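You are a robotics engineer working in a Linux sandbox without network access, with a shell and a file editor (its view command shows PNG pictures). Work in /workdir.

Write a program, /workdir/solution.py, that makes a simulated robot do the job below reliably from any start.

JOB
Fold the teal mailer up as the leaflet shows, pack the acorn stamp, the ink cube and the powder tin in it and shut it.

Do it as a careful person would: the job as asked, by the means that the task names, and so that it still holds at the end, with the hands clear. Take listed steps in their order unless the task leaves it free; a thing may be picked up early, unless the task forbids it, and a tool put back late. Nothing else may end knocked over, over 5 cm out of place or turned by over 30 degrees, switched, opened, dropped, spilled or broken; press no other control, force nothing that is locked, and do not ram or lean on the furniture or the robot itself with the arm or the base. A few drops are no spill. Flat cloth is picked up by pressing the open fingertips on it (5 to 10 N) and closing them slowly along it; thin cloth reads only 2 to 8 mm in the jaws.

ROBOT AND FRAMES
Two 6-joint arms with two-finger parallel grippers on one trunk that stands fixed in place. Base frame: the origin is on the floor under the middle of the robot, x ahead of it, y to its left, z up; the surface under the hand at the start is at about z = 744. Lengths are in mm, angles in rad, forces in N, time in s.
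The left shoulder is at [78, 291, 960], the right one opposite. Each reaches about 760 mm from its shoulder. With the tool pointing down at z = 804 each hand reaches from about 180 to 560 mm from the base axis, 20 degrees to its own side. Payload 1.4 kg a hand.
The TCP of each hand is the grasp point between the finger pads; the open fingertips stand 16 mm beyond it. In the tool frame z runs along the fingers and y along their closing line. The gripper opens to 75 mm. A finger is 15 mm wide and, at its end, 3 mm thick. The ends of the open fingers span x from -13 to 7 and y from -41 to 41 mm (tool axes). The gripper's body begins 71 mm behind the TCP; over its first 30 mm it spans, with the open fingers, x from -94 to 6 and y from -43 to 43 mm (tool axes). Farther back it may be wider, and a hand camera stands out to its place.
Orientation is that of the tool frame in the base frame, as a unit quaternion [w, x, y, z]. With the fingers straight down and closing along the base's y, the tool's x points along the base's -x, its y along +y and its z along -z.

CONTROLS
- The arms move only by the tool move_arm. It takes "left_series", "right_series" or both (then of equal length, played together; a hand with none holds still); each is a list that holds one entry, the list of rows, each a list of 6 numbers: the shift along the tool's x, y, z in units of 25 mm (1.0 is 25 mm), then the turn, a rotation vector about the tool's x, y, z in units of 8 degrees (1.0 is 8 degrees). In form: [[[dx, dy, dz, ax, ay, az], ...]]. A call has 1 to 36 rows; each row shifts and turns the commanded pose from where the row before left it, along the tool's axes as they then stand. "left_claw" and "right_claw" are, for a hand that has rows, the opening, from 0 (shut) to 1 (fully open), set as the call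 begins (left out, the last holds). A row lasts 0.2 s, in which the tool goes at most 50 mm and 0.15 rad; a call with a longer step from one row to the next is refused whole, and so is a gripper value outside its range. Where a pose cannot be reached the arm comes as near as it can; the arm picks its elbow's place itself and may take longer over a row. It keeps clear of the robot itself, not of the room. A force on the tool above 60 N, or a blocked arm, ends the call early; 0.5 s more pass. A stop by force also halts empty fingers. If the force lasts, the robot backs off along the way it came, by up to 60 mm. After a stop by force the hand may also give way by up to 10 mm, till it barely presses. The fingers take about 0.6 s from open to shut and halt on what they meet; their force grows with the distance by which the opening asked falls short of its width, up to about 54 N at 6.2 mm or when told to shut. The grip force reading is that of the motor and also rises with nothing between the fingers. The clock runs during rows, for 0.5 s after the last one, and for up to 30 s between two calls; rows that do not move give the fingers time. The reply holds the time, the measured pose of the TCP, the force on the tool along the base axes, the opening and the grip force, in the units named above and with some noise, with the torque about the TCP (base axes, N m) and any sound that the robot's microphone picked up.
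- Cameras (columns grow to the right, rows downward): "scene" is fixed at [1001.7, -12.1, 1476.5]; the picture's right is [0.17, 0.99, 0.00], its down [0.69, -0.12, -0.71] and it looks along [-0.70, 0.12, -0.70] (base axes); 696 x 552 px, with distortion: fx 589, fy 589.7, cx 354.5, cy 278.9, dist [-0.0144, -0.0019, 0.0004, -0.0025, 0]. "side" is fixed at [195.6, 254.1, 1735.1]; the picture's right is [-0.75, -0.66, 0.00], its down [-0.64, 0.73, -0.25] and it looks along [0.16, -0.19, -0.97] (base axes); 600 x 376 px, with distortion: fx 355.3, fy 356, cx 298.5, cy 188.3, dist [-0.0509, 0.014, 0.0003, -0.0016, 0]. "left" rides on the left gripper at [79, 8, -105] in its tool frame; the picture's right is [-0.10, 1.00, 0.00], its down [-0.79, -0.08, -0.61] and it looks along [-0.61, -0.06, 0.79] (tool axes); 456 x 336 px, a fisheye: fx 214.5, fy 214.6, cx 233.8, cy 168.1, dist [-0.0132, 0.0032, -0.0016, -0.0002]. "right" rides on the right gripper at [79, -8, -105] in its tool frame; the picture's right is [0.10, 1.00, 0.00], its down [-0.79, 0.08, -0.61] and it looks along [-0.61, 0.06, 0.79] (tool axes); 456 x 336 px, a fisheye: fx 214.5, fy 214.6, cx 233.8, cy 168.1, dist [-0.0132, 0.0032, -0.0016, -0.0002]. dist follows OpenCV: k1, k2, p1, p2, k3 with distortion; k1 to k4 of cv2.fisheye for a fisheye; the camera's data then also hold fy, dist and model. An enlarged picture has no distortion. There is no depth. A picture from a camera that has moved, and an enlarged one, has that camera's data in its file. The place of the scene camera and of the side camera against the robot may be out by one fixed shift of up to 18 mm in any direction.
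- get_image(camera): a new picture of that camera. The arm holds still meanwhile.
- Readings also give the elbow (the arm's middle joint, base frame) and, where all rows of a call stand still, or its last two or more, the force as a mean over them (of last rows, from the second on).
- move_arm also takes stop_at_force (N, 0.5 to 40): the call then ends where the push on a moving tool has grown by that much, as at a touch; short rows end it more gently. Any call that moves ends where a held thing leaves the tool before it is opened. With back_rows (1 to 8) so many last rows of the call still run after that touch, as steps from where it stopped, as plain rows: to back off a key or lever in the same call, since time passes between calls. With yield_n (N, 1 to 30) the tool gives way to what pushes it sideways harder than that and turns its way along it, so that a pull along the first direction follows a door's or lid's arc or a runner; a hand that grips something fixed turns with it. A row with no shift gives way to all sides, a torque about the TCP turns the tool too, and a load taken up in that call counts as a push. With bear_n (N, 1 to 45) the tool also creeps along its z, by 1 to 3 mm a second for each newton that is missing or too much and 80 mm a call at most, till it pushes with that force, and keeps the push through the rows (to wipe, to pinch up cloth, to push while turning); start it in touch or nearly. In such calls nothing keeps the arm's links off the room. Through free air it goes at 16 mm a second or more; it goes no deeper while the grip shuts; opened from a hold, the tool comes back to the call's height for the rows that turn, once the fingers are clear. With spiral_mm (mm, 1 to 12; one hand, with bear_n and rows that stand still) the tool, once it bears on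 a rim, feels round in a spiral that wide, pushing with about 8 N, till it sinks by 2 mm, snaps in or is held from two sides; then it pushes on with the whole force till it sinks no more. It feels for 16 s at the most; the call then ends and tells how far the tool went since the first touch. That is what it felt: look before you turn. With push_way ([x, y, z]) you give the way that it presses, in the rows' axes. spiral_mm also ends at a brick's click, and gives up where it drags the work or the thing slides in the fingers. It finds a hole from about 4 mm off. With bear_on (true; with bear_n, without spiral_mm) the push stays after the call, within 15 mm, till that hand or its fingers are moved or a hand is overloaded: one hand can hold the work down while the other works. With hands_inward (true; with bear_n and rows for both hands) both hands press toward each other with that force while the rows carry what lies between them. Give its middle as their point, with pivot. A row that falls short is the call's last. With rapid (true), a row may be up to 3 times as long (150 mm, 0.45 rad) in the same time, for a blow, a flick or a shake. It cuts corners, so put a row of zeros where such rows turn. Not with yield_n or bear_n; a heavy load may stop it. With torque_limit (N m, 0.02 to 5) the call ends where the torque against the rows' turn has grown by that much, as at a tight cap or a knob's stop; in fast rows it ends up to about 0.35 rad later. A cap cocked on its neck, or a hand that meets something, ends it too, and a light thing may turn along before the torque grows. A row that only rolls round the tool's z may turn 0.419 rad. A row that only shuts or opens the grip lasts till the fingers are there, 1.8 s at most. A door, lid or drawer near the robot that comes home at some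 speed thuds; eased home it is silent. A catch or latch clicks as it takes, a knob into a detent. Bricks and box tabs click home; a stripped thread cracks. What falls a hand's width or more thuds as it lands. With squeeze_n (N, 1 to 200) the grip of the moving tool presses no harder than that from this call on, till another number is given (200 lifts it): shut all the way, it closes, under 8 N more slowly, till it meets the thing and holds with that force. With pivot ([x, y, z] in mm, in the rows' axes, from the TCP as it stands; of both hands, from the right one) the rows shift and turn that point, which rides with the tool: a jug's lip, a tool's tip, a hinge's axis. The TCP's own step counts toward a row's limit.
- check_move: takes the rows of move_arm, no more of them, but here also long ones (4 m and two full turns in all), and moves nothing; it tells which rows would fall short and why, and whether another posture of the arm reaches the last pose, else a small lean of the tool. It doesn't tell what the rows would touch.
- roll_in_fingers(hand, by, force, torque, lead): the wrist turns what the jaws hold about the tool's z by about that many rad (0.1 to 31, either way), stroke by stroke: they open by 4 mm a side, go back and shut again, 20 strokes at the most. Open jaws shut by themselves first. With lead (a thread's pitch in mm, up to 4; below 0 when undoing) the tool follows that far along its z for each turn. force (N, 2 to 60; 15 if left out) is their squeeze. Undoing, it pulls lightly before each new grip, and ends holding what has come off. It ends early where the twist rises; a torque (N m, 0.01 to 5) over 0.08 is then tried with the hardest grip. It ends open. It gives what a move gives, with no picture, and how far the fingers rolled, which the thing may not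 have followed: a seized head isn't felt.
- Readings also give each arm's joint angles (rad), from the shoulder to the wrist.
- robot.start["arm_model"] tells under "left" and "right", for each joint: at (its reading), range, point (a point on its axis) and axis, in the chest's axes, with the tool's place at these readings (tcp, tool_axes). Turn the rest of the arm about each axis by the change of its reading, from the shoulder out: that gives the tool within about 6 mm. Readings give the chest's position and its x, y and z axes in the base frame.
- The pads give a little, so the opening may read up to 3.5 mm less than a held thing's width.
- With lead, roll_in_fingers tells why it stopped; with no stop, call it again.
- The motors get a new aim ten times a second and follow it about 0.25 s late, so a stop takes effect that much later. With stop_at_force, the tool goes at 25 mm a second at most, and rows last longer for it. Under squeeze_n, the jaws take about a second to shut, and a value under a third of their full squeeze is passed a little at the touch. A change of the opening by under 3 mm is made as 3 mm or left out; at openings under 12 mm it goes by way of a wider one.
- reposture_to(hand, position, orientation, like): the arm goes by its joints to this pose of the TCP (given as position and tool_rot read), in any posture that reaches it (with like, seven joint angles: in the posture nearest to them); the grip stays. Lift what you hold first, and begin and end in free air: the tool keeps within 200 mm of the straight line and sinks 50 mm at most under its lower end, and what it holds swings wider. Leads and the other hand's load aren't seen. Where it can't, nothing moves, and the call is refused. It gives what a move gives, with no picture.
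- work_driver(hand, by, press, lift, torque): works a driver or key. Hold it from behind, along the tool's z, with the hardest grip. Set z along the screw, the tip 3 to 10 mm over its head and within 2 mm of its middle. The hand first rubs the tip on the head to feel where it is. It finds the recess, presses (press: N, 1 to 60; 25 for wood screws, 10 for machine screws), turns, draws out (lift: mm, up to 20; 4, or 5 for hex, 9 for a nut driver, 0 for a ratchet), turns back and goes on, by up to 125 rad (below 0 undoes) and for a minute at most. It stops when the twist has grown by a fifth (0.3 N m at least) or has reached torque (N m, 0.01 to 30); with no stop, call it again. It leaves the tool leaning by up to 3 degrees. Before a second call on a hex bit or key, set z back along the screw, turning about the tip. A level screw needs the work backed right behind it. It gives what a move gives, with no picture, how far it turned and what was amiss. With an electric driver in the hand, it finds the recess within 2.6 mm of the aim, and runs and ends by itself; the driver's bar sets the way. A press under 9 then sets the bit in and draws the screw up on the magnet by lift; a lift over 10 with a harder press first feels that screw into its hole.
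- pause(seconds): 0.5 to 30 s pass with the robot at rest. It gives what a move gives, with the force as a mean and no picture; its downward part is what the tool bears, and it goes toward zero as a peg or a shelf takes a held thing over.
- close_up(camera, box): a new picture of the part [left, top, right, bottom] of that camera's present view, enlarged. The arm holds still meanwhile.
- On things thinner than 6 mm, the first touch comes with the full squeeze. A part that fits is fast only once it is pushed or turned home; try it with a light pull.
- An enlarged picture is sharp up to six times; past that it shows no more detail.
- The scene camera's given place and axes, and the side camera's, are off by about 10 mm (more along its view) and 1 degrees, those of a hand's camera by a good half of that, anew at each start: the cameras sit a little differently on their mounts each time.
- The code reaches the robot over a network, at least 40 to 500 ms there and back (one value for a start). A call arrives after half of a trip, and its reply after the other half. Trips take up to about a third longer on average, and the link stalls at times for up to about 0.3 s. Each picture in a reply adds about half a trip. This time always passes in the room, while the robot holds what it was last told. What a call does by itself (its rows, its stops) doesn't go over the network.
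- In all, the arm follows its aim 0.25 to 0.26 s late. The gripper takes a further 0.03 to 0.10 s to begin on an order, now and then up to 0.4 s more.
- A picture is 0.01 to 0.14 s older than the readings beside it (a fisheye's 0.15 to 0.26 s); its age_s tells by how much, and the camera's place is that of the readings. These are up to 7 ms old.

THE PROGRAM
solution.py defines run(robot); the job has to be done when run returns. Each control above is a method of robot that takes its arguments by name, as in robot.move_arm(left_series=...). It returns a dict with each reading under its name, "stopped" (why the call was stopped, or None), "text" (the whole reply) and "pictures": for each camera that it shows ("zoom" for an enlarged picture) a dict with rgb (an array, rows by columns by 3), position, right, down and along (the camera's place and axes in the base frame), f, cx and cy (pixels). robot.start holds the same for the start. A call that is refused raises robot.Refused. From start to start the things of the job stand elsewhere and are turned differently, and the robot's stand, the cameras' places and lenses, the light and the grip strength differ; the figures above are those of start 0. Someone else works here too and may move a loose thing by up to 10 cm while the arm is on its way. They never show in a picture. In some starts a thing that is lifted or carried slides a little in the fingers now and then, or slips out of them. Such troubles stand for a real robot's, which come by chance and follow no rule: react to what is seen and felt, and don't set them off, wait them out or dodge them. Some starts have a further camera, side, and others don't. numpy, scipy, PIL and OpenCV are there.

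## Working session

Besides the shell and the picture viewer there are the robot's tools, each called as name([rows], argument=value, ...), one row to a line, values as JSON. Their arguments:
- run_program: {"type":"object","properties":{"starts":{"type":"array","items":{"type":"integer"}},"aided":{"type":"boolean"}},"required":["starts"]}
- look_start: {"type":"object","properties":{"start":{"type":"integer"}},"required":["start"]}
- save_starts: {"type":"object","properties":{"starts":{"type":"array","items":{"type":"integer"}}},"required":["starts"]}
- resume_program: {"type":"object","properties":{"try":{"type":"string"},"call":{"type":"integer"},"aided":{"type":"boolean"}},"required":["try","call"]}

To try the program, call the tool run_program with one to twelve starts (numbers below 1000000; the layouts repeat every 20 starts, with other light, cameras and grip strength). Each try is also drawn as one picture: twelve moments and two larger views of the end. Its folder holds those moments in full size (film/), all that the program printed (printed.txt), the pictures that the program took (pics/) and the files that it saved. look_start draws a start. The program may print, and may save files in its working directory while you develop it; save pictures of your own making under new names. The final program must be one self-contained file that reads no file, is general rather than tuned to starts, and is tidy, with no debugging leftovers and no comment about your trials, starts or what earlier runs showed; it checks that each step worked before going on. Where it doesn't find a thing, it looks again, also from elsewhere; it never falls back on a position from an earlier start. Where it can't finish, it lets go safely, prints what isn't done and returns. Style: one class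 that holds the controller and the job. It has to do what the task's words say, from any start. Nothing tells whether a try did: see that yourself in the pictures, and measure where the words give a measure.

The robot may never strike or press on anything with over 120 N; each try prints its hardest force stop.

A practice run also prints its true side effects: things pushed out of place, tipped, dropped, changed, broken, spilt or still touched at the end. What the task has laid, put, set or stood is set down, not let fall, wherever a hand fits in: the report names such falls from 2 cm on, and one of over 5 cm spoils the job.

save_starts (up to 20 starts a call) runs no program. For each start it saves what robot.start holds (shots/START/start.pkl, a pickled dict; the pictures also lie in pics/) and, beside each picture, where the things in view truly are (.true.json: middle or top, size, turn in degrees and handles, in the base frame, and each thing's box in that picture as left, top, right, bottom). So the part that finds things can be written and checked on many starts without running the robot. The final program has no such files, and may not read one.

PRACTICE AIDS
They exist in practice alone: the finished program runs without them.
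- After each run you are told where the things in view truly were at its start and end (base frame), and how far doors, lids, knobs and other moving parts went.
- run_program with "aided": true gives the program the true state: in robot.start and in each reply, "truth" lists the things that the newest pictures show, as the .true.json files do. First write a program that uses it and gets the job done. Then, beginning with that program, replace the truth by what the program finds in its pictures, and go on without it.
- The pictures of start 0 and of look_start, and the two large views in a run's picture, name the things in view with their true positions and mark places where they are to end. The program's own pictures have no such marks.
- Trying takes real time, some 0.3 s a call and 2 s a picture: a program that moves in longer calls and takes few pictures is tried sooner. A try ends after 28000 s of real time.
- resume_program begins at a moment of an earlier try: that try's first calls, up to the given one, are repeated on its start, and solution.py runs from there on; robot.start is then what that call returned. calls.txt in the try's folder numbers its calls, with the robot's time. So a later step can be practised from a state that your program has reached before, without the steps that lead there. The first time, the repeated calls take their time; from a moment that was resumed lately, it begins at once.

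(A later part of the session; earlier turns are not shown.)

```bash
cd /workdir && cat solution.py && cat dev/exp.py && wc -l dev/sol.py && ls dev runs | head -150 && cat dev/hook.py
```

```text
import sys,io,contextlib,traceback
sys.path.insert(0,'/workdir/dev')
def run(robot):
    import exp
    o=io.StringIO()
    with contextlib.redirect_stdout(o):
        try: exp.run(robot)
        except Exception: print(traceback.format_exc())
    open('out.txt','w').write(o.getvalue())
    print(*o.getvalue().split('\n')[-3:],sep='\n')
from hook import *
def run(robot): play(start(robot))
1577 dev/sol.py
dev:
__pycache__
a_cal.py
a_cal2.py
col.py
dry.py
e1.py
ed.py
exp.py
exp_full.py
feas.py
fit2.py
fitcol.py
hook.py
job.py
job_E.py
job_old1.py
job_old2.py
job_old3.py
kin.py
l
lib.py
mont.py
o
reach.py
rect.py
relook.py
rg.py
s
showlog.py
sim.py
sol.py
sol_60.py
sol_65.py
sol_69.py
sol_71.py
sol_73.py
sol_75.py
stiff.py
t_bp.py
t_cal.py
t_f.py
t_fin.py
t_h.py
t_it.py
t_it2.py
t_k.py
t_k2.py
t_needle.py
t_off.py
t_reach.py
t_sh.py
t_sv.py
t_w.py
t_x.py
top.py
vis.py

runs:
002_start5
003_start5
004_start0
005_start0
006_start14
007_start14
008_start14
009_start14
010_start14
011_start14
012_start14
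013_start14
014_start14
015_start14
016_start14
017_start14
018_start14
019_start14
020_start14
021_start14
022_start14
023_start14
024_start14
025_start14
026_start14
027_start14
028_start14
029_start14
030_start14
031_start14
032_start14
033_start14
034_start14
035_start14
036_start14
037_start14
038_start14
039_start14
040_start14
041_start14
042_start14
043_start14
044_start14
045_start14
046_start14
047_start14
048_start14
049_start14
050_start114
050_start34
050_start54
050_start6
050_start74
050_start94
051_start34
051_start6
051_start94
052_start34
052_start54
052_start74
053_start34
053_start54
054_start34
054_start54
055_start34
056_start34
057_start34
058_start34
059_start34
060_start34
061_start23
061_start24
061_start25
061_start27
061_start29
061_start31
061_start37
062_start41
062_start42
062_start46
063_start41
064_start46
065_start46
067_start42
067_start46
067_start51
068_start42
068_start44
068_start46
068_start51
069_start46
"""development wrapper round sol.Job: logging, checkpoints, truth"""
import sys,os,glob,pickle,time
import sol
from sol import *
np.set_printoptions(precision=1,suppress=True,linewidth=200)
TN={'front':'front wall','back':'back wall','lid':'lid','tuck':'tuck flap'}
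for h in HANDS: TN.update({h+' wing':h+' lid wing',h+' front ear':h+' front ear',h+' back ear':h+' back ear',h+' outer':h+' outer wall',h+' top':h+' wall top',h+' inner':h+' inner wall'})
short=lambda n:''.join(w[0] for w in n.split())
I=lambda v:' '.join(str(int(round(x))) for x in v)
class Proxy:
    def __init__(s,r,job): s.r=r;s.job=job;s.start=r.start;s.Refused=r.Refused
    def __getattr__(s,n):
        def f(**k):
            r=getattr(s.r,n)(**k);s.job.n+=1;s.job.note(r);return r
        return f
LOW={'move','go','to','shift','grip','sweep','hold','unhold','hold_floor','look','inspect','where','park','f','<lambda>'}
class Dev(Job):
    cheat=False;quiet=False
    def __init__(s,robot):
        s.n=0;s.truth={};s.old={};s.done=[];s.nl=0;super().__init__(robot);s.attach(robot);s.z0=s.truth['']['centre'][2] if s.truth else 0
    def attach(s,r): s.sim=r if type(r).__name__=='Sim' else None;s.robot=Proxy(r,s);s.note(r.start)
    def state(s): return {k:v for k,v in s.__dict__.items() if k not in('robot','sim','labels','cam','debug')}
    def note(s,r):
        for t in r.get('truth') or []: s.truth[t['name'].replace('teal mailer','').strip()]=t
    def where(s):
        f=sys._getframe(1)
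        while f.f_code.co_name in LOW: f=f.f_back
        return f.f_lineno
    def ang(s,full=False):
        if not s.truth: return ''
        d={short(k):round(t['now']) for k,t in s.truth.items() if 'now' in t}
        t=s.truth[''];d.update(zip(['X','Y','Z','yaw','tilt'],map(round,list(t['centre'])+[t['yaw'],t['tilt']])))
        Q=rot(np.radians(t['yaw'])*Z)
        for n in THINGS:
            if n in s.truth and np.linalg.norm(p:=np.subtract(s.truth[n]['centre'],t['centre'])@Q)<110: d.update(zip([n[0].upper()+c for c in 'xyzt'],map(round,[*p,s.truth[n].get('tilt',0)])))
        old={} if full else s.old;ch={k:v for k,v in d.items() if abs(v-old.get(k,0))>1};s.old={**old,**ch}
        return ' '.join(f'{k}={v}' for k,v in ch.items())+(' {'+s.sim.flush()+'}' if s.sim else '').replace(' {}','')
    def send(s,poses,options):
        r=super().send(poses,options)
        if r: print('  STOP',s.n,r[:220])
        for l in s.readings['text'].split('\n'):
            if l.startswith('heard'): print('  ',l)
        return r
    def solve(s,h,aim):
        p=super().solve(h,aim);q=s.posture[h];t,R=s.corrected(h,*s.chain(h,q))
        s.give=np.maximum(s.give,[np.linalg.norm(t+R@aim.tip-aim.point),np.degrees(np.linalg.norm(rotvec(R@aim.axes.T)))]);return p
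    give=np.zeros(2)
    def move(s,aims,*a,**k):
        s.give=np.zeros(2)
        try: super().move(aims,*a,**k)
        finally:
            o,Q=s.frame();an=s.ang();t=''
            for h in aims:
                e=s.tip(h)-(s.aims[h].point-o)@Q
                if an or not s.sim or abs(e).max()>5: t+=f' {h[0].upper()} {I(s.tip(h))} e {I(e)} F {I(s.readings[h+"_force"]@Q)} g{s.gap(h):.0f}'
            if s.give[0]>2 or s.give[1]>5: t+=' GIVE '+I(s.give)
            if t and not s.quiet: print(f' {s.where()}'+('' if s.sim else f'#{s.n}')+t,'|',an)
    def true_place(s):
        t=s.truth[''];a=np.radians(t['yaw']);a+=round((s.estimate[PLACE][3]-a)/np.pi)*np.pi
        return np.r_[t['centre'][:2],s.z0,a]
    def true_folds(s): return np.array([s.truth['']['tilt']*(s.fold('floor')>0)]+[s.truth.get(TN[n],{}).get('now',0)*(n!='back' or s.fold('floor')==0) for n in list(PANELS)[1:]])
    def develop(s,c): return c and super().develop(c)
    def fit(s,*a): r=super().fit(*a);s.shares.append(r[4]);return r
    def look(s,name,*a,**k):
        if s.sim:
            if not s.fold('floor'): s.estimate[PLACE]=s.true_place()
            s.folds=s.true_folds();return True
        s.shares=[];pre=pickle.dumps(s.state());p0=s.estimate[PLACE].copy();t0=s.tip(name) if name in HANDS else ZERO
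        ok=super().look(name,*a,**k);s.nl+=1
        pickle.dump((pre,s.raw,(name,None,a,k),s.truth),open(f'look{s.nl:03d}.pkl','wb'))
        cv2.imwrite(f's{s.nl:03d}_{s.where()}.png',s.overlay(s.raw,name))
        tf=s.true_folds() if s.truth else s.folds
        if not s.quiet: print(f' {s.where()} look{s.nl} {name[0].upper()}','/'.join('%.2f'%x for x in s.shares),'' if ok else 'BAD','d',I((s.estimate[PLACE]-p0)*[1,1,1,57]),'tip',I(s.tip(name)-t0) if name in HANDS else '',*[f'{short(n)}={s.fold(n):.0f}({tf[NUMBER[n]]:.0f})' for n in PANELS if abs(s.fold(n)-tf[NUMBER[n]])>(3.5 if s.play[NUMBER[n]] else 9) or not s.truth and s.play[NUMBER[n]]])
        return ok
    def picture(s,name,box=None):
        if s.sim: return
        class R:
            def get_image(_,**k): r=real.get_image(**k);s.raw=r['pictures'][name];return r
            def close_up(_,**k): r=real.close_up(**k);s.raw=r['pictures']['zoom'];return r
        real=s.robot;s.robot=R()
        try: return super().picture(name,box)
        finally: s.robot=real
    def placed(s,raw,name):
        class R: get_image=staticmethod(lambda **k:dict(pictures={name:raw}))
        real=s.robot;s.robot=R
        try: return Job.picture(s,name)
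        finally: s.robot=real
    def overlay(s,raw,name):
        c=s.placed(raw,name);_,_,P,_,outer=s.edges(c,s.folds);im=cv2.resize(raw['rgb'][...,::-1],None,fx=2,fy=2,interpolation=cv2.INTER_CUBIC)
        for p,o in zip(project(c,P),outer): cv2.circle(im,tuple(np.clip(p*2+1,-9,9999).astype(int).tolist()),1,(0,0,255) if o else (0,255,255),-1)
        return im
    def state(s): return {k:v for k,v in s.__dict__.items() if k not in('robot','sim','labels','cam','debug','raw')}
    def let_go(s):
        e=sys.exc_info()[1]
        if e: print('TROUBLE',s.n,e);s.troubles=getattr(s,'troubles',[])+[f'{len(s.done)}:{str(e)[:30]}'];s.shot([(-60,25),(-150,25)],260)
        super().let_go()
    def calibrate(s,h):
        if not s.sim: super().calibrate(h)
    def find_mailer(s):
        if s.sim: s.park(*HANDS);s.look(LEFT)
        else: super().find_mailer()
    def survey(s):
        if not s.sim: return super().survey()
        s.room=np.full([len(c) for c in CHART],99.)
    def lay_out(s):
        if s.sim and os.environ.get('STAY'): return s.survey()
        super().lay_out()
    def best_place(s,*a):
        r=super().best_place(*a)
        if s.sim and os.environ.get('STAY')=='2': r=s.place()
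        print('   place',I(s.place()),'->',I(r),'room',s.clearance(r[None],a[0]));return r
    def find_thing(s,c,n,*a):
        t=s.truth.get(n)
        if s.sim: return Thing(1,vec(*t['centre'][:2],s.z0+5),None if n==TIN else t['yaw'],t['size'][:2])
        r=super().find_thing(c,n,*a);s.nl+=1;pickle.dump((pickle.dumps(s.state()),s.raw,(n,a),s.truth),open(f'find{s.nl:03d}.pkl','wb'))
        print('   find',s.nl,n,r and f'{r.match:.2f} {I(r.foot[:2])} {I(r.sides)} a{r.angle and round(r.angle)}',t and I(t['centre'][:2]));return r
    def shot(s,views=((-60,25),),r=200,cam=None):
        if s.sim: return s.sim.shot('',views)
        cam=cam or ('side' if 'side' in s.cams else 'scene');c=s.cams[cam];P=s.frame()[0]+40*Z;u,v=project(c,P);r=r*c['f']/np.linalg.norm(P-c['position']);H,W=c['shape'];a=r*W/H
        s.nl+=1;cv2.imwrite(f'c{s.nl:03d}.png',s.robot.close_up(camera=cam,box=[int(max(0,u-a)),int(max(0,v-r)),int(min(W,u+a)),int(min(H,v+r))])['pictures']['zoom']['rgb'][...,::-1])
def start(robot,cls=Dev):
    if not robot.start.get('clock'):
        j=cls(robot);j.cams={n:dict(c,rgb=0,shape=c['rgb'].shape[:2]) for n,c in robot.start['pictures'].items()};j.st={k:v for k,v in robot.start.items() if k!='pictures'};return j
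    best=[]
    for f in sorted(glob.glob('/workdir/runs/*/ck_*.pkl'))[::-1]:
        if abs(float(f.split('_')[-1][:-4])-robot.start['clock'])>3: continue
        d=pickle.load(open(f,'rb'));e=max(np.abs(np.subtract(d['readings'][h+'_position'],robot.start[h+'_position'])).max() for h in HANDS);best.append((round(e/.5),len(best),f,d))
    if best and min(best)[0]<8:
        print('resume',min(best)[:3]);j=revive(min(best)[3],robot,cls);j.readings=robot.start;return j
    raise RuntimeError('no checkpoint %s %s'%(robot.start['clock'],[b[:3] for b in best]))
def revive(d,robot=None,cls=Dev):
    class R: start=d['st'];Refused=ValueError
    j=cls(R);j.__dict__.update(d);j.attach(robot or R);j.table_hue={h:v if np.ndim(v) else vec(1,1/v,1/v).astype('f4') for h,v in j.table_hue.items()};return j
def play(j,last=None,save=None):
    for i,(name,step) in enumerate(j.steps()):
        if j.done and i<=[n for n,_ in j.steps()].index(j.done[-1]): continue
        print(f'== {i} {name}, from call {j.n}')
        try: j.attempt(step) if hasattr(j,'attempt') else step()
        except Trouble as e:
            print('FAILED',i,name,j.troubles);return False
        j.done.append(name);j.readings=j.robot.pause(seconds=.5);print('  ',j.ang(True))
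        if save: save(i)
        else: pickle.dump(j.state(),open(f'ck_{j.n}_{j.readings["clock"]}.pkl','wb'))
        if i==last: break
    if last is None: j.let_go()
    print('OK to',i,'call',j.n,'clock',j.readings['clock'],getattr(j,'troubles',''));return True
```

run_program(starts=[111,112,116,117,118,119,120], aided=true)

```text
start 111: the program ran to its end; ended at 822 s after 449 calls; force stops 0; side effects: none; picture: runs/080_start111/film.png
truly, at the start (base frame, mm): teal mailer middle [501.0, 138.0, 737.0], turned -60.0 degrees; acorn stamp middle [486.0, -150.0, 754.0], turned -37.0 degrees; teal mailer inside top [505.0, 140.0, 739.0], turned -60.0 degrees; ink cube middle [439.0, -206.0, 753.0], turned -51.0 degrees; powder tin middle [383.0, -255.0, 753.0], turned -33.0 degrees; teal mailer left front ear middle [373.0, 199.0, 737.0], turned to -0.0 degrees (shut 90.0, open 0.0); teal mailer front wall middle [429.0, 97.0, 737.0], turned to 0.0 degrees (shut 90.0, open 0.0); teal mailer left outer wall middle [440.0, 247.0, 737.0], turned to -0.0 degrees (shut 90.0, open 0.0); teal mailer left wall top middle [424.0, 275.0, 737.0], turned to 0.0 degrees (shut 90.0, open 0.0); teal mailer left inner wall middle [408.0, 303.0, 737.0], turned to 0.0 degrees (shut 90.0, open 0.0); stamp set parts board middle [436.0, -204.0, 740.0], turned -43.0 degrees; teal mailer right front ear middle [488.0, -3.0, 737.0], turned to -0.0 degrees (shut 90.0, open 0.0); teal mailer left back ear middle [515.0, 280.0, 737.0], turned to 0.0 degrees (shut 90.0, open 0.0); teal mailer back wall middle [574.0, 179.0, 737.0], turned to -0.0 degrees (shut 90.0, open 0.0); teal mailer right outer wall middle [563.0, 30.0, 737.0], turned to -0.0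 degrees (shut 90.0, open 0.0); teal mailer right wall top middle [579.0, 1.0, 737.0], turned to 0.0 degrees (shut 90.0, open 0.0)
truly, at the end (base frame, mm): teal mailer middle [410.0, 129.0, 737.0], turned -99.0 degrees; acorn stamp middle [418.0, 184.0, 749.0], turned -9.0 degrees; teal mailer inside top [414.0, 129.0, 739.0], turned -99.0 degrees; ink cube middle [411.0, 135.0, 747.0], turned -10.0 degrees; powder tin middle [402.0, 87.0, 748.0], turned 39.0 degrees; teal mailer left wall top middle [425.0, 221.0, 796.0], turned to 82.5 degrees (shut 90.0, open 0.0); stamp set parts board middle [436.0, -203.0, 740.0], turned -43.0 degrees; teal mailer left front ear middle [395.0, 226.0, 765.0], turned to 89.5 degrees (shut 90.0, open 0.0); teal mailer left outer wall middle [426.0, 224.0, 766.0], turned to 89.6 degrees (shut 90.0, open 0.0); teal mailer left inner wall middle [424.0, 217.0, 768.0], turned to 96.7 degrees (shut 90.0, open 0.0); teal mailer left lid wing middle [425.0, 213.0, 772.0], turned to 88.9 degrees (shut 90.0, open 0.0); teal mailer left back ear middle [454.0, 216.0, 764.0], turned to 89.5 degrees (shut 90.0, open 0.0); teal mailer front wall middle [357.0, 138.0, 766.0], turned to 89.3 degrees (shut 90.0, open 0.0); teal mailer tuck flap middle [360.0, 137.0, 765.0], turned to 88.1 degrees (shut 90.0, open 0.0); teal mailer lid middle [411.0, 129.0, 793.0], turned to 91.4 degrees (shut 90.0, open 0.0); teal mailer back wall middle [463.0, 121.0, 766.0], turned to 91.1 degrees (shut 90.0, open 0.0)
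truly, parts that move: teal mailer left front ear turns from 90 (shut) to 0 (open) degrees: -0 at the start, -72.7 to 167.1 on the way, 89.5 at the end; teal mailer front wall turns from 90 (shut) to 0 (open) degrees: 0 at the start, 0 to 159.6 on the way, 89.3 at the end; teal mailer left outer wall turns from 90 (shut) to 0 (open) degrees: -0 at the start, -0 to 90.4 on the way, 89.6 at the end; teal mailer left wall top turns from 90 (shut) to 0 (open) degrees: 0 at the start, 0 to 142.7 on the way, 82.5 at the end; teal mailer left inner wall turns from 90 (shut) to 0 (open) degrees: 0 at the start, -1.3 to 100.6 on the way, 96.7 at the end; teal mailer right front ear turns from 90 (shut) to 0 (open) degrees: -0 at the start, -72.7 to 169.8 on the way, 89.5 at the end; teal mailer left back ear turns from 90 (shut) to 0 (open) degrees: 0 at the start, -78.8 to 166.4 on the way, 89.5 at the end; teal mailer back wall turns from 90 (shut) to 0 (open) degrees: -0 at the start, -0 to 161.2 on the way, 91.1 at the end
 1531#449 R 448 -42 198 e -1 -1 -1 F 0 3 0 g10 | 
OK to 18 call 449 clock 821.6

start 112: the program ran to its end; ended at 847 s after 509 calls; force stops 0; side effects: none; picture: runs/080_start112/film.png
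truly, at the start (base frame, mm): teal mailer middle [387.0, 248.0, 747.0], turned -73.0 degrees; acorn stamp middle [585.0, -158.0, 764.0], turned -137.0 degrees; teal mailer inside top [391.0, 249.0, 748.0], turned -73.0 degrees; ink cube middle [540.0, -105.0, 763.0], turned -151.0 degrees; powder tin middle [504.0, -46.0, 763.0], turned -133.0 degrees; teal mailer front wall middle [308.0, 224.0, 747.0], turned to 0.0 degrees (shut 90.0, open 0.0); teal mailer left front ear middle [275.0, 335.0, 747.0], turned to -0.0 degrees (shut 90.0, open 0.0); teal mailer left outer wall middle [350.0, 367.0, 747.0], turned to -0.0 degrees (shut 90.0, open 0.0); teal mailer right front ear middle [343.0, 113.0, 747.0], turned to -0.0 degrees (shut 90.0, open 0.0); teal mailer back wall middle [466.0, 272.0, 747.0], turned to -0.0 degrees (shut 90.0, open 0.0); teal mailer right outer wall middle [423.0, 128.0, 747.0], turned to -0.0 degrees (shut 90.0, open 0.0); teal mailer left wall top middle [341.0, 398.0, 747.0], turned to 0.0 degrees (shut 90.0, open 0.0); teal mailer left back ear middle [431.0, 383.0, 747.0], turned to 0.0 degrees (shut 90.0, open 0.0); teal mailer right wall top middle [433.0, 97.0, 747.0], turned to 0.0 degrees (shut 90.0, open 0.0); teal mailer left inner wall middle [332.0, 429.0, 747.0], turned to 0.0 degrees (shut 90.0, open 0.0); teal mailer right back ear middle [499.0, 161.0, 747.0], turned to 0.0 degrees (shut 90.0, open 0.0)
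truly, at the end (base frame, mm): teal mailer middle [381.0, 219.0, 747.0], turned -76.0 degrees; acorn stamp middle [365.0, 265.0, 758.0], turned -74.0 degrees; teal mailer inside top [385.0, 220.0, 748.0], turned -76.0 degrees; ink cube middle [376.0, 216.0, 757.0], turned -73.0 degrees; powder tin middle [391.0, 177.0, 758.0], turned -65.0 degrees; teal mailer left lid wing middle [356.0, 301.0, 812.0], turned to 88.1 degrees (shut 90.0, open 0.0); teal mailer left wall top middle [358.0, 309.0, 806.0], turned to 80.9 degrees (shut 90.0, open 0.0); teal mailer left outer wall middle [357.0, 312.0, 776.0], turned to 89.6 degrees (shut 90.0, open 0.0); teal mailer left inner wall middle [359.0, 305.0, 778.0], turned to 98.3 degrees (shut 90.0, open 0.0); teal mailer left back ear middle [387.0, 316.0, 774.0], turned to 89.5 degrees (shut 90.0, open 0.0); teal mailer tuck flap middle [322.0, 204.0, 869.0], turned to -0.9 degrees (shut 90.0, open 0.0); teal mailer lid middle [388.0, 221.0, 831.0], turned to 59.5 degrees (shut 90.0, open 0.0); teal mailer front wall middle [329.0, 206.0, 776.0], turned to 90.4 degrees (shut 90.0, open 0.0); teal mailer back wall middle [432.0, 233.0, 776.0], turned to 91.2 degrees (shut 90.0, open 0.0); teal mailer right lid wing middle [397.0, 141.0, 813.0], turned to 103.1 degrees (shut 90.0, open 0.0); teal mailer right wall top middle [404.0, 129.0, 806.0], turned to 81.7 degrees (shut 90.0, open 0.0)
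truly, parts that move: teal mailer front wall turns from 90 (shut) to 0 (open) degrees: 0 at the start, 0 to 160.5 on the way, 90.4 at the end; teal mailer left front ear turns from 90 (shut) to 0 (open) degrees: -0 at the start, -75.7 to 170.7 on the way, 89.5 at the end; teal mailer left outer wall turns from 90 (shut) to 0 (open) degrees: -0 at the start, -0 to 90.4 on the way, 89.6 at the end; teal mailer right front ear turns from 90 (shut) to 0 (open) degrees: -0 at the start, -75.7 to 170 on the way, 89.5 at the end; teal mailer back wall turns from 90 (shut) to 0 (open) degrees: -0 at the start, -0 to 160.6 on the way, 91.2 at the end; teal mailer right outer wall turns from 90 (shut) to 0 (open) degrees: -0 at the start, -0 to 90.4 on the way, 89.6 at the end; teal mailer left wall top turns from 90 (shut) to 0 (open) degrees: 0 at the start, -0.6 to 130.3 on the way, 80.9 at the end; teal mailer left back ear turns from 90 (shut) to 0 (open) degrees: 0 at the start, -76.8 to 161 on the way, 89.5 at the end
 1531#509 R 486 -206 185 e 0 0 0 F -1 -2 -1 g30 | 
FAILED 18 shut the lid ["18:the lid doesn't stay shut", '18:the lid has sprung half open', '18:the lid has sprung half open']

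start 116: the program ran to its end; ended at 869 s after 515 calls; force stops 0; side effects: none; picture: runs/080_start116/film.png
truly, at the start (base frame, mm): teal mailer middle [453.0, 179.0, 746.0], turned -71.0 degrees; acorn stamp middle [617.0, -72.0, 763.0], turned -27.0 degrees; teal mailer inside top [457.0, 181.0, 748.0], turned -71.0 degrees; ink cube middle [578.0, -140.0, 762.0], turned -41.0 degrees; powder tin middle [529.0, -201.0, 763.0], turned -23.0 degrees; teal mailer front wall middle [375.0, 153.0, 746.0], turned to 0.0 degrees (shut 90.0, open 0.0); teal mailer left front ear middle [339.0, 263.0, 746.0], turned to -0.0 degrees (shut 90.0, open 0.0); teal mailer right front ear middle [413.0, 43.0, 746.0], turned to -0.0 degrees (shut 90.0, open 0.0); teal mailer left outer wall middle [414.0, 298.0, 746.0], turned to -0.0 degrees (shut 90.0, open 0.0); teal mailer left wall top middle [403.0, 328.0, 746.0], turned to 0.0 degrees (shut 90.0, open 0.0); teal mailer right outer wall middle [493.0, 61.0, 746.0], turned to -0.0 degrees (shut 90.0, open 0.0); teal mailer left inner wall middle [393.0, 359.0, 746.0], turned to 0.0 degrees (shut 90.0, open 0.0); teal mailer back wall middle [532.0, 206.0, 746.0], turned to -0.0 degrees (shut 90.0, open 0.0); teal mailer right wall top middle [504.0, 30.0, 746.0], turned to 0.0 degrees (shut 90.0, open 0.0); teal mailer left back ear middle [494.0, 315.0, 746.0], turned to 0.0 degrees (shut 90.0, open 0.0); teal mailer right inner wall middle [514.0, 0.0, 746.0], turned to 0.0 degrees (shut 90.0, open 0.0)
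truly, at the end (base frame, mm): teal mailer middle [407.0, 167.0, 746.0], turned -80.0 degrees; acorn stamp middle [402.0, 218.0, 758.0], turned 8.0 degrees; teal mailer inside top [411.0, 168.0, 748.0], turned -80.0 degrees; ink cube middle [408.0, 173.0, 757.0], turned 8.0 degrees; powder tin middle [421.0, 119.0, 757.0], turned 66.0 degrees; teal mailer left wall top middle [392.0, 258.0, 805.0], turned to 84.2 degrees (shut 90.0, open 0.0); teal mailer left lid wing middle [389.0, 250.0, 810.0], turned to 88.2 degrees (shut 90.0, open 0.0); teal mailer left front ear middle [362.0, 253.0, 773.0], turned to 89.5 degrees (shut 90.0, open 0.0); teal mailer left outer wall middle [391.0, 262.0, 775.0], turned to 89.5 degrees (shut 90.0, open 0.0); teal mailer left inner wall middle [392.0, 255.0, 776.0], turned to 95.0 degrees (shut 90.0, open 0.0); teal mailer left back ear middle [421.0, 263.0, 773.0], turned to 89.5 degrees (shut 90.0, open 0.0); teal mailer tuck flap middle [343.0, 156.0, 857.0], turned to 18.7 degrees (shut 90.0, open 0.0); teal mailer lid middle [414.0, 168.0, 829.0], turned to 60.7 degrees (shut 90.0, open 0.0); teal mailer front wall middle [355.0, 158.0, 775.0], turned to 91.1 degrees (shut 90.0, open 0.0); teal mailer back wall middle [460.0, 176.0, 775.0], turned to 91.3 degrees (shut 90.0, open 0.0); teal mailer right lid wing middle [417.0, 88.0, 811.0], turned to 103.2 degrees (shut 90.0, open 0.0)
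truly, parts that move: teal mailer front wall turns from 90 (shut) to 0 (open) degrees: 0 at the start, 0 to 160.9 on the way, 91.1 at the end; teal mailer left front ear turns from 90 (shut) to 0 (open) degrees: -0 at the start, -76.6 to 171.2 on the way, 89.5 at the end; teal mailer right front ear turns from 90 (shut) to 0 (open) degrees: -0 at the start, -76.6 to 167.9 on the way, 89.5 at the end; teal mailer left outer wall turns from 90 (shut) to 0 (open) degrees: -0 at the start, -0 to 90.4 on the way, 89.5 at the end; teal mailer left wall top turns from 90 (shut) to 0 (open) degrees: 0 at the start, -0.8 to 155.8 on the way, 84.2 at the end; teal mailer right outer wall turns from 90 (shut) to 0 (open) degrees: -0 at the start, -0 to 90.4 on the way, 89.5 at the end; teal mailer left inner wall turns from 90 (shut) to 0 (open) degrees: 0 at the start, -1.4 to 109 on the way, 95 at the end; teal mailer back wall turns from 90 (shut) to 0 (open) degrees: -0 at the start, -0 to 161.1 on the way, 91.3 at the end
 1531#515 R 442 -185 191 e 0 0 1 F 0 -1 -1 g30 | 
FAILED 18 shut the lid ["18:the lid doesn't stay shut", '18:the lid has sprung half open', '18:the lid has sprung half open']

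start 117: the program ran to its end; ended at 820 s after 467 calls; force stops 0; side effects: none; picture: runs/080_start117/film.png
truly, at the start (base frame, mm): teal mailer middle [403.0, 112.0, 742.0], turned -121.0 degrees; acorn stamp middle [462.0, -336.0, 759.0], turned -129.0 degrees; teal mailer inside top [407.0, 110.0, 743.0], turned -121.0 degrees; ink cube middle [406.0, -287.0, 757.0], turned -143.0 degrees; powder tin middle [359.0, -230.0, 757.0], turned -125.0 degrees; teal mailer right front ear middle [273.0, 55.0, 742.0], turned to -0.0 degrees (shut 90.0, open 0.0); teal mailer right wall top middle [322.0, -22.0, 742.0], turned to 0.0 degrees (shut 90.0, open 0.0); teal mailer right outer wall middle [339.0, 5.0, 742.0], turned to -0.0 degrees (shut 90.0, open 0.0); teal mailer right inner wall middle [305.0, -49.0, 742.0], turned to 0.0 degrees (shut 90.0, open 0.0); teal mailer front wall middle [333.0, 155.0, 742.0], turned to 0.0 degrees (shut 90.0, open 0.0); stamp set parts board middle [409.0, -284.0, 744.0], turned -135.0 degrees; teal mailer right back ear middle [413.0, -29.0, 742.0], turned to 0.0 degrees (shut 90.0, open 0.0); teal mailer back wall middle [474.0, 69.0, 742.0], turned to -0.0 degrees (shut 90.0, open 0.0); teal mailer right lid wing middle [490.0, -63.0, 742.0], turned to 0.0 degrees (shut 90.0, open 0.0); teal mailer left front ear middle [394.0, 254.0, 742.0], turned to -0.0 degrees (shut 90.0, open 0.0); teal mailer lid middle [544.0, 27.0, 742.0], turned to -0.0 degrees (shut 90.0, open 0.0)
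truly, at the end (base frame, mm): teal mailer middle [378.0, 130.0, 742.0], turned -86.0 degrees; acorn stamp middle [374.0, 181.0, 753.0], turned 5.0 degrees; teal mailer inside top [382.0, 130.0, 743.0], turned -86.0 degrees; ink cube middle [378.0, 138.0, 752.0], turned -85.0 degrees; powder tin middle [380.0, 88.0, 752.0], turned -44.0 degrees; stamp set parts board middle [411.0, -283.0, 744.0], turned -135.0 degrees; teal mailer left wall top middle [371.0, 222.0, 799.0], turned to 94.8 degrees (shut 90.0, open 0.0); teal mailer left front ear middle [341.0, 219.0, 770.0], turned to 89.5 degrees (shut 90.0, open 0.0); teal mailer left outer wall middle [371.0, 225.0, 771.0], turned to 89.6 degrees (shut 90.0, open 0.0); teal mailer left lid wing middle [373.0, 215.0, 776.0], turned to 88.1 degrees (shut 90.0, open 0.0); teal mailer left inner wall middle [372.0, 218.0, 771.0], turned to 85.2 degrees (shut 90.0, open 0.0); teal mailer left back ear middle [401.0, 224.0, 769.0], turned to 89.5 degrees (shut 90.0, open 0.0); teal mailer lid middle [379.0, 130.0, 797.0], turned to 91.4 degrees (shut 90.0, open 0.0); teal mailer front wall middle [324.0, 125.0, 770.0], turned to 89.2 degrees (shut 90.0, open 0.0); teal mailer tuck flap middle [327.0, 126.0, 769.0], turned to 88.2 degrees (shut 90.0, open 0.0); teal mailer back wall middle [432.0, 134.0, 771.0], turned to 91.1 degrees (shut 90.0, open 0.0)
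truly, parts that move: teal mailer right front ear turns from 90 (shut) to 0 (open) degrees: -0 at the start, -76.8 to 170 on the way, 89.5 at the end; teal mailer right wall top turns from 90 (shut) to 0 (open) degrees: 0 at the start, 0 to 150.2 on the way, 94.7 at the end; teal mailer right outer wall turns from 90 (shut) to 0 (open) degrees: -0 at the start, -0 to 90.4 on the way, 89.6 at the end; teal mailer right inner wall turns from 90 (shut) to 0 (open) degrees: 0 at the start, 0 to 105 on the way, 85.5 at the end; teal mailer front wall turns from 90 (shut) to 0 (open) degrees: 0 at the start, 0 to 160.9 on the way, 89.2 at the end; teal mailer right back ear turns from 90 (shut) to 0 (open) degrees: 0 at the start, -78.3 to 170.9 on the way, 89.5 at the end; teal mailer back wall turns from 90 (shut) to 0 (open) degrees: -0 at the start, -0 to 161.1 on the way, 91.1 at the end; teal mailer right lid wing turns from 90 (shut) to 0 (open) degrees: 0 at the start, -0.1 to 172 on the way, 103.3 at the end
 1531#467 R 420 -122 195 e -1 0 0 F 1 2 0 g10 | 
OK to 18 call 467 clock 819.8

start 118: the program ran to its end; ended at 914 s after 483 calls; force stops 0; side effects: none; picture: runs/080_start118/film.png
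truly, at the start (base frame, mm): teal mailer middle [450.0, 267.0, 746.0], turned -72.0 degrees; acorn stamp middle [538.0, -120.0, 762.0], turned 73.0 degrees; teal mailer inside top [453.0, 268.0, 747.0], turned -72.0 degrees; ink cube middle [611.0, -146.0, 762.0], turned 59.0 degrees; powder tin middle [679.0, -182.0, 761.0], turned 77.0 degrees; teal mailer right front ear middle [408.0, 131.0, 746.0], turned to -0.0 degrees (shut 90.0, open 0.0); teal mailer front wall middle [371.0, 241.0, 746.0], turned to 0.0 degrees (shut 90.0, open 0.0); teal mailer right outer wall middle [488.0, 148.0, 746.0], turned to -0.0 degrees (shut 90.0, open 0.0); teal mailer right wall top middle [498.0, 117.0, 746.0], turned to 0.0 degrees (shut 90.0, open 0.0); teal mailer right inner wall middle [508.0, 87.0, 746.0], turned to 0.0 degrees (shut 90.0, open 0.0); teal mailer left front ear middle [336.0, 352.0, 746.0], turned to -0.0 degrees (shut 90.0, open 0.0); teal mailer right back ear middle [563.0, 181.0, 746.0], turned to 0.0 degrees (shut 90.0, open 0.0); teal mailer left outer wall middle [411.0, 385.0, 746.0], turned to -0.0 degrees (shut 90.0, open 0.0); teal mailer back wall middle [529.0, 292.0, 746.0], turned to -0.0 degrees (shut 90.0, open 0.0); teal mailer left wall top middle [401.0, 416.0, 746.0], turned to 0.0 degrees (shut 90.0, open 0.0); teal mailer left inner wall middle [391.0, 446.0, 746.0], turned to 0.0 degrees (shut 90.0, open 0.0)
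truly, at the end (base frame, mm): teal mailer middle [389.0, 123.0, 746.0], turned -88.0 degrees; acorn stamp middle [392.0, 78.0, 757.0], turned -179.0 degrees; ink cube middle [389.0, 126.0, 757.0], turned 92.0 degrees; powder tin middle [390.0, 174.0, 756.0], turned 157.0 degrees; teal mailer left wall top middle [386.0, 216.0, 804.0], turned to 94.8 degrees (shut 90.0, open 0.0); teal mailer left front ear middle [355.0, 214.0, 774.0], turned to 89.5 degrees (shut 90.0, open 0.0); teal mailer left outer wall middle [386.0, 219.0, 775.0], turned to 89.6 degrees (shut 90.0, open 0.0); teal mailer left lid wing middle [387.0, 208.0, 780.0], turned to 88.1 degrees (shut 90.0, open 0.0); teal mailer left inner wall middle [386.0, 212.0, 775.0], turned to 85.2 degrees (shut 90.0, open 0.0); teal mailer left back ear middle [415.0, 216.0, 773.0], turned to 89.5 degrees (shut 90.0, open 0.0); teal mailer lid middle [389.0, 123.0, 802.0], turned to 91.3 degrees (shut 90.0, open 0.0); teal mailer front wall middle [334.0, 121.0, 775.0], turned to 89.2 degrees (shut 90.0, open 0.0); teal mailer tuck flap middle [337.0, 121.0, 774.0], turned to 88.3 degrees (shut 90.0, open 0.0); teal mailer back wall middle [442.0, 125.0, 775.0], turned to 91.2 degrees (shut 90.0, open 0.0); teal mailer right wall top middle [392.0, 30.0, 804.0], turned to 94.7 degrees (shut 90.0, open 0.0); teal mailer right front ear middle [361.0, 29.0, 774.0], turned to 89.5 degrees (shut 90.0, open 0.0)
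truly, parts that move: teal mailer right front ear turns from 90 (shut) to 0 (open) degrees: -0 at the start, -76.9 to 170.8 on the way, 89.5 at the end; teal mailer front wall turns from 90 (shut) to 0 (open) degrees: 0 at the start, 0 to 160.9 on the way, 89.2 at the end; teal mailer right outer wall turns from 90 (shut) to 0 (open) degrees: -0 at the start, -0 to 90.4 on the way, 89.6 at the end; teal mailer right wall top turns from 90 (shut) to 0 (open) degrees: 0 at the start, -0.1 to 148.3 on the way, 94.7 at the end; teal mailer right inner wall turns from 90 (shut) to 0 (open) degrees: 0 at the start, 0 to 109.2 on the way, 85.5 at the end; teal mailer left front ear turns from 90 (shut) to 0 (open) degrees: -0 at the start, -76.9 to 171.4 on the way, 89.5 at the end; teal mailer right back ear turns from 90 (shut) to 0 (open) degrees: 0 at the start, -77.6 to 168.1 on the way, 89.5 at the end; teal mailer left outer wall turns from 90 (shut) to 0 (open) degrees: -0 at the start, -0 to 90.4 on the way, 89.6 at the end
 1531#483 R 423 -99 193 e 0 2 3 F -1 2 0 g10 | 
OK to 18 call 483 clock 913.4

start 119: the program ran to its end; ended at 844 s after 445 calls; force stops 0; side effects: none; picture: runs/080_start119/film.png
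truly, at the start (base frame, mm): teal mailer middle [446.0, 117.0, 748.0], turned -105.0 degrees; acorn stamp middle [598.0, -346.0, 765.0], turned 176.0 degrees; teal mailer inside top [450.0, 115.0, 750.0], turned -105.0 degrees; ink cube middle [607.0, -267.0, 764.0], turned 162.0 degrees; powder tin middle [627.0, -190.0, 764.0], turned -180.0 degrees; teal mailer right front ear middle [337.0, 26.0, 748.0], turned to -0.0 degrees (shut 90.0, open 0.0); teal mailer front wall middle [366.0, 139.0, 748.0], turned to 0.0 degrees (shut 90.0, open 0.0); teal mailer right outer wall middle [413.0, -4.0, 748.0], turned to -0.0 degrees (shut 90.0, open 0.0); teal mailer right wall top middle [404.0, -35.0, 748.0], turned to 0.0 degrees (shut 90.0, open 0.0); teal mailer right inner wall middle [396.0, -66.0, 748.0], turned to 0.0 degrees (shut 90.0, open 0.0); teal mailer left front ear middle [398.0, 250.0, 748.0], turned to -0.0 degrees (shut 90.0, open 0.0); teal mailer right back ear middle [494.0, -17.0, 748.0], turned to 0.0 degrees (shut 90.0, open 0.0); teal mailer back wall middle [526.0, 94.0, 748.0], turned to -0.0 degrees (shut 90.0, open 0.0); teal mailer left outer wall middle [479.0, 237.0, 748.0], turned to -0.0 degrees (shut 90.0, open 0.0); teal mailer left wall top middle [488.0, 268.0, 748.0], turned to 0.0 degrees (shut 90.0, open 0.0); teal mailer left back ear middle [556.0, 207.0, 748.0], turned to 0.0 degrees (shut 90.0, open 0.0)
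truly, at the end (base frame, mm): teal mailer middle [385.0, 129.0, 748.0], turned -91.0 degrees; acorn stamp middle [384.0, 86.0, 760.0], turned -93.0 degrees; teal mailer inside top [389.0, 129.0, 750.0], turned -91.0 degrees; ink cube middle [386.0, 136.0, 759.0], turned -89.0 degrees; powder tin middle [385.0, 180.0, 758.0], turned -100.0 degrees; teal mailer left wall top middle [386.0, 222.0, 806.0], turned to 94.3 degrees (shut 90.0, open 0.0); teal mailer left front ear middle [356.0, 222.0, 776.0], turned to 89.5 degrees (shut 90.0, open 0.0); teal mailer left outer wall middle [386.0, 225.0, 778.0], turned to 89.6 degrees (shut 90.0, open 0.0); teal mailer left lid wing middle [387.0, 214.0, 783.0], turned to 88.1 degrees (shut 90.0, open 0.0); teal mailer left inner wall middle [386.0, 218.0, 777.0], turned to 85.8 degrees (shut 90.0, open 0.0); teal mailer left back ear middle [416.0, 221.0, 776.0], turned to 89.5 degrees (shut 90.0, open 0.0); teal mailer lid middle [386.0, 129.0, 804.0], turned to 91.3 degrees (shut 90.0, open 0.0); teal mailer front wall middle [331.0, 130.0, 777.0], turned to 89.2 degrees (shut 90.0, open 0.0); teal mailer tuck flap middle [334.0, 130.0, 776.0], turned to 88.2 degrees (shut 90.0, open 0.0); teal mailer back wall middle [439.0, 129.0, 778.0], turned to 91.2 degrees (shut 90.0, open 0.0); teal mailer right wall top middle [384.0, 36.0, 806.0], turned to 94.6 degrees (shut 90.0, open 0.0)
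truly, parts that move: teal mailer right front ear turns from 90 (shut) to 0 (open) degrees: -0 at the start, -71.4 to 168.5 on the way, 89.5 at the end; teal mailer front wall turns from 90 (shut) to 0 (open) degrees: 0 at the start, 0 to 159.2 on the way, 89.2 at the end; teal mailer right outer wall turns from 90 (shut) to 0 (open) degrees: -0 at the start, -0 to 90.4 on the way, 89.6 at the end; teal mailer right wall top turns from 90 (shut) to 0 (open) degrees: 0 at the start, 0 to 141 on the way, 94.6 at the end; teal mailer right inner wall turns from 90 (shut) to 0 (open) degrees: 0 at the start, 0 to 107.2 on the way, 85.5 at the end; teal mailer left front ear turns from 90 (shut) to 0 (open) degrees: -0 at the start, -71.4 to 171 on the way, 89.5 at the end; teal mailer right back ear turns from 90 (shut) to 0 (open) degrees: 0 at the start, -77.9 to 166.1 on the way, 89.5 at the end; teal mailer back wall turns from 90 (shut) to 0 (open) degrees: -0 at the start, -0.1 to 161 on the way, 91.2 at the end
 1531#445 R 432 -93 190 e -5 3 1 F 0 -1 -2 g10 | 
OK to 18 call 445 clock 844.0

start 120: the program ran to its end; ended at 982 s after 528 calls; force stops 1, the hardest at 60 N; side effects: none; picture: runs/080_start120/film.png
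truly, at the start (base frame, mm): teal mailer middle [340.0, 232.0, 746.0], turned -64.0 degrees; acorn stamp middle [431.0, -208.0, 763.0], turned -124.0 degrees; teal mailer inside top [343.0, 234.0, 747.0], turned -64.0 degrees; ink cube middle [370.0, -162.0, 761.0], turned -138.0 degrees; powder tin middle [315.0, -108.0, 761.0], turned -120.0 degrees; teal mailer front wall middle [265.0, 196.0, 746.0], turned to 0.0 degrees (shut 90.0, open 0.0); teal mailer back wall middle [414.0, 269.0, 746.0], turned to -0.0 degrees (shut 90.0, open 0.0); teal mailer right outer wall middle [395.0, 120.0, 746.0], turned to -0.0 degrees (shut 90.0, open 0.0); teal mailer right front ear middle [317.0, 92.0, 746.0], turned to -0.0 degrees (shut 90.0, open 0.0); teal mailer left outer wall middle [285.0, 345.0, 746.0], turned to -0.0 degrees (shut 90.0, open 0.0); teal mailer left front ear middle [215.0, 301.0, 746.0], turned to -0.0 degrees (shut 90.0, open 0.0); teal mailer right back ear middle [464.0, 164.0, 746.0], turned to 0.0 degrees (shut 90.0, open 0.0); teal mailer right wall top middle [409.0, 91.0, 746.0], turned to 0.0 degrees (shut 90.0, open 0.0); teal mailer left back ear middle [362.0, 373.0, 746.0], turned to 0.0 degrees (shut 90.0, open 0.0); teal mailer left wall top middle [270.0, 374.0, 746.0], turned to 0.0 degrees (shut 90.0, open 0.0); teal mailer lid middle [487.0, 305.0, 746.0], turned to -0.0 degrees (shut 90.0, open 0.0)
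truly, at the end (base frame, mm): teal mailer middle [372.0, 245.0, 746.0], turned -80.0 degrees; acorn stamp middle [351.0, 296.0, 757.0], turned -80.0 degrees; teal mailer inside top [376.0, 246.0, 747.0], turned -80.0 degrees; ink cube middle [370.0, 244.0, 756.0], turned -83.0 degrees; powder tin middle [412.0, 193.0, 756.0], turned -59.0 degrees; teal mailer left lid wing middle [355.0, 328.0, 813.0], turned to 88.1 degrees (shut 90.0, open 0.0); teal mailer left wall top middle [357.0, 336.0, 804.0], turned to 81.6 degrees (shut 90.0, open 0.0); teal mailer tuck flap middle [314.0, 235.0, 870.0], turned to 1.4 degrees (shut 90.0, open 0.0); teal mailer left front ear middle [327.0, 331.0, 773.0], turned to 89.5 degrees (shut 90.0, open 0.0); teal mailer left outer wall middle [356.0, 340.0, 775.0], turned to 89.6 degrees (shut 90.0, open 0.0); teal mailer left inner wall middle [357.0, 333.0, 776.0], turned to 97.7 degrees (shut 90.0, open 0.0); teal mailer left back ear middle [386.0, 341.0, 773.0], turned to 89.5 degrees (shut 90.0, open 0.0); teal mailer lid middle [380.0, 246.0, 831.0], turned to 58.3 degrees (shut 90.0, open 0.0); teal mailer front wall middle [319.0, 236.0, 775.0], turned to 90.6 degrees (shut 90.0, open 0.0); teal mailer back wall middle [425.0, 254.0, 775.0], turned to 90.7 degrees (shut 90.0, open 0.0); stamp set parts board middle [372.0, -158.0, 748.0], turned -130.0 degrees
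truly, parts that move: teal mailer front wall turns from 90 (shut) to 0 (open) degrees: 0 at the start, 0 to 161.9 on the way, 90.6 at the end; teal mailer back wall turns from 90 (shut) to 0 (open) degrees: -0 at the start, -0 to 160.1 on the way, 90.7 at the end; teal mailer right outer wall turns from 90 (shut) to 0 (open) degrees: -0 at the start, -0 to 90.4 on the way, 89.5 at the end; teal mailer right front ear turns from 90 (shut) to 0 (open) degrees: -0 at the start, -78.9 to 170.4 on the way, 89.5 at the end; teal mailer left outer wall turns from 90 (shut) to 0 (open) degrees: -0 at the start, -0 to 90.3 on the way, 89.6 at the end; teal mailer left front ear turns from 90 (shut) to 0 (open) degrees: -0 at the start, -78.9 to 170.9 on the way, 89.5 at the end; teal mailer right back ear turns from 90 (shut) to 0 (open) degrees: 0 at the start, -75.2 to 162.3 on the way, 89.5 at the end; teal mailer right wall top turns from 90 (shut) to 0 (open) degrees: 0 at the start, 0 to 149.1 on the way, 84.3 at the end
 1531#528 R 530 -175 195 e 2 0 3 F 1 -1 0 g30 | 
FAILED 18 shut the lid ['10:stopped in row 2 (right hand):', "18:the lid doesn't stay shut", '18:the lid has sprung half open', '18:the lid has sprung half open']
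```

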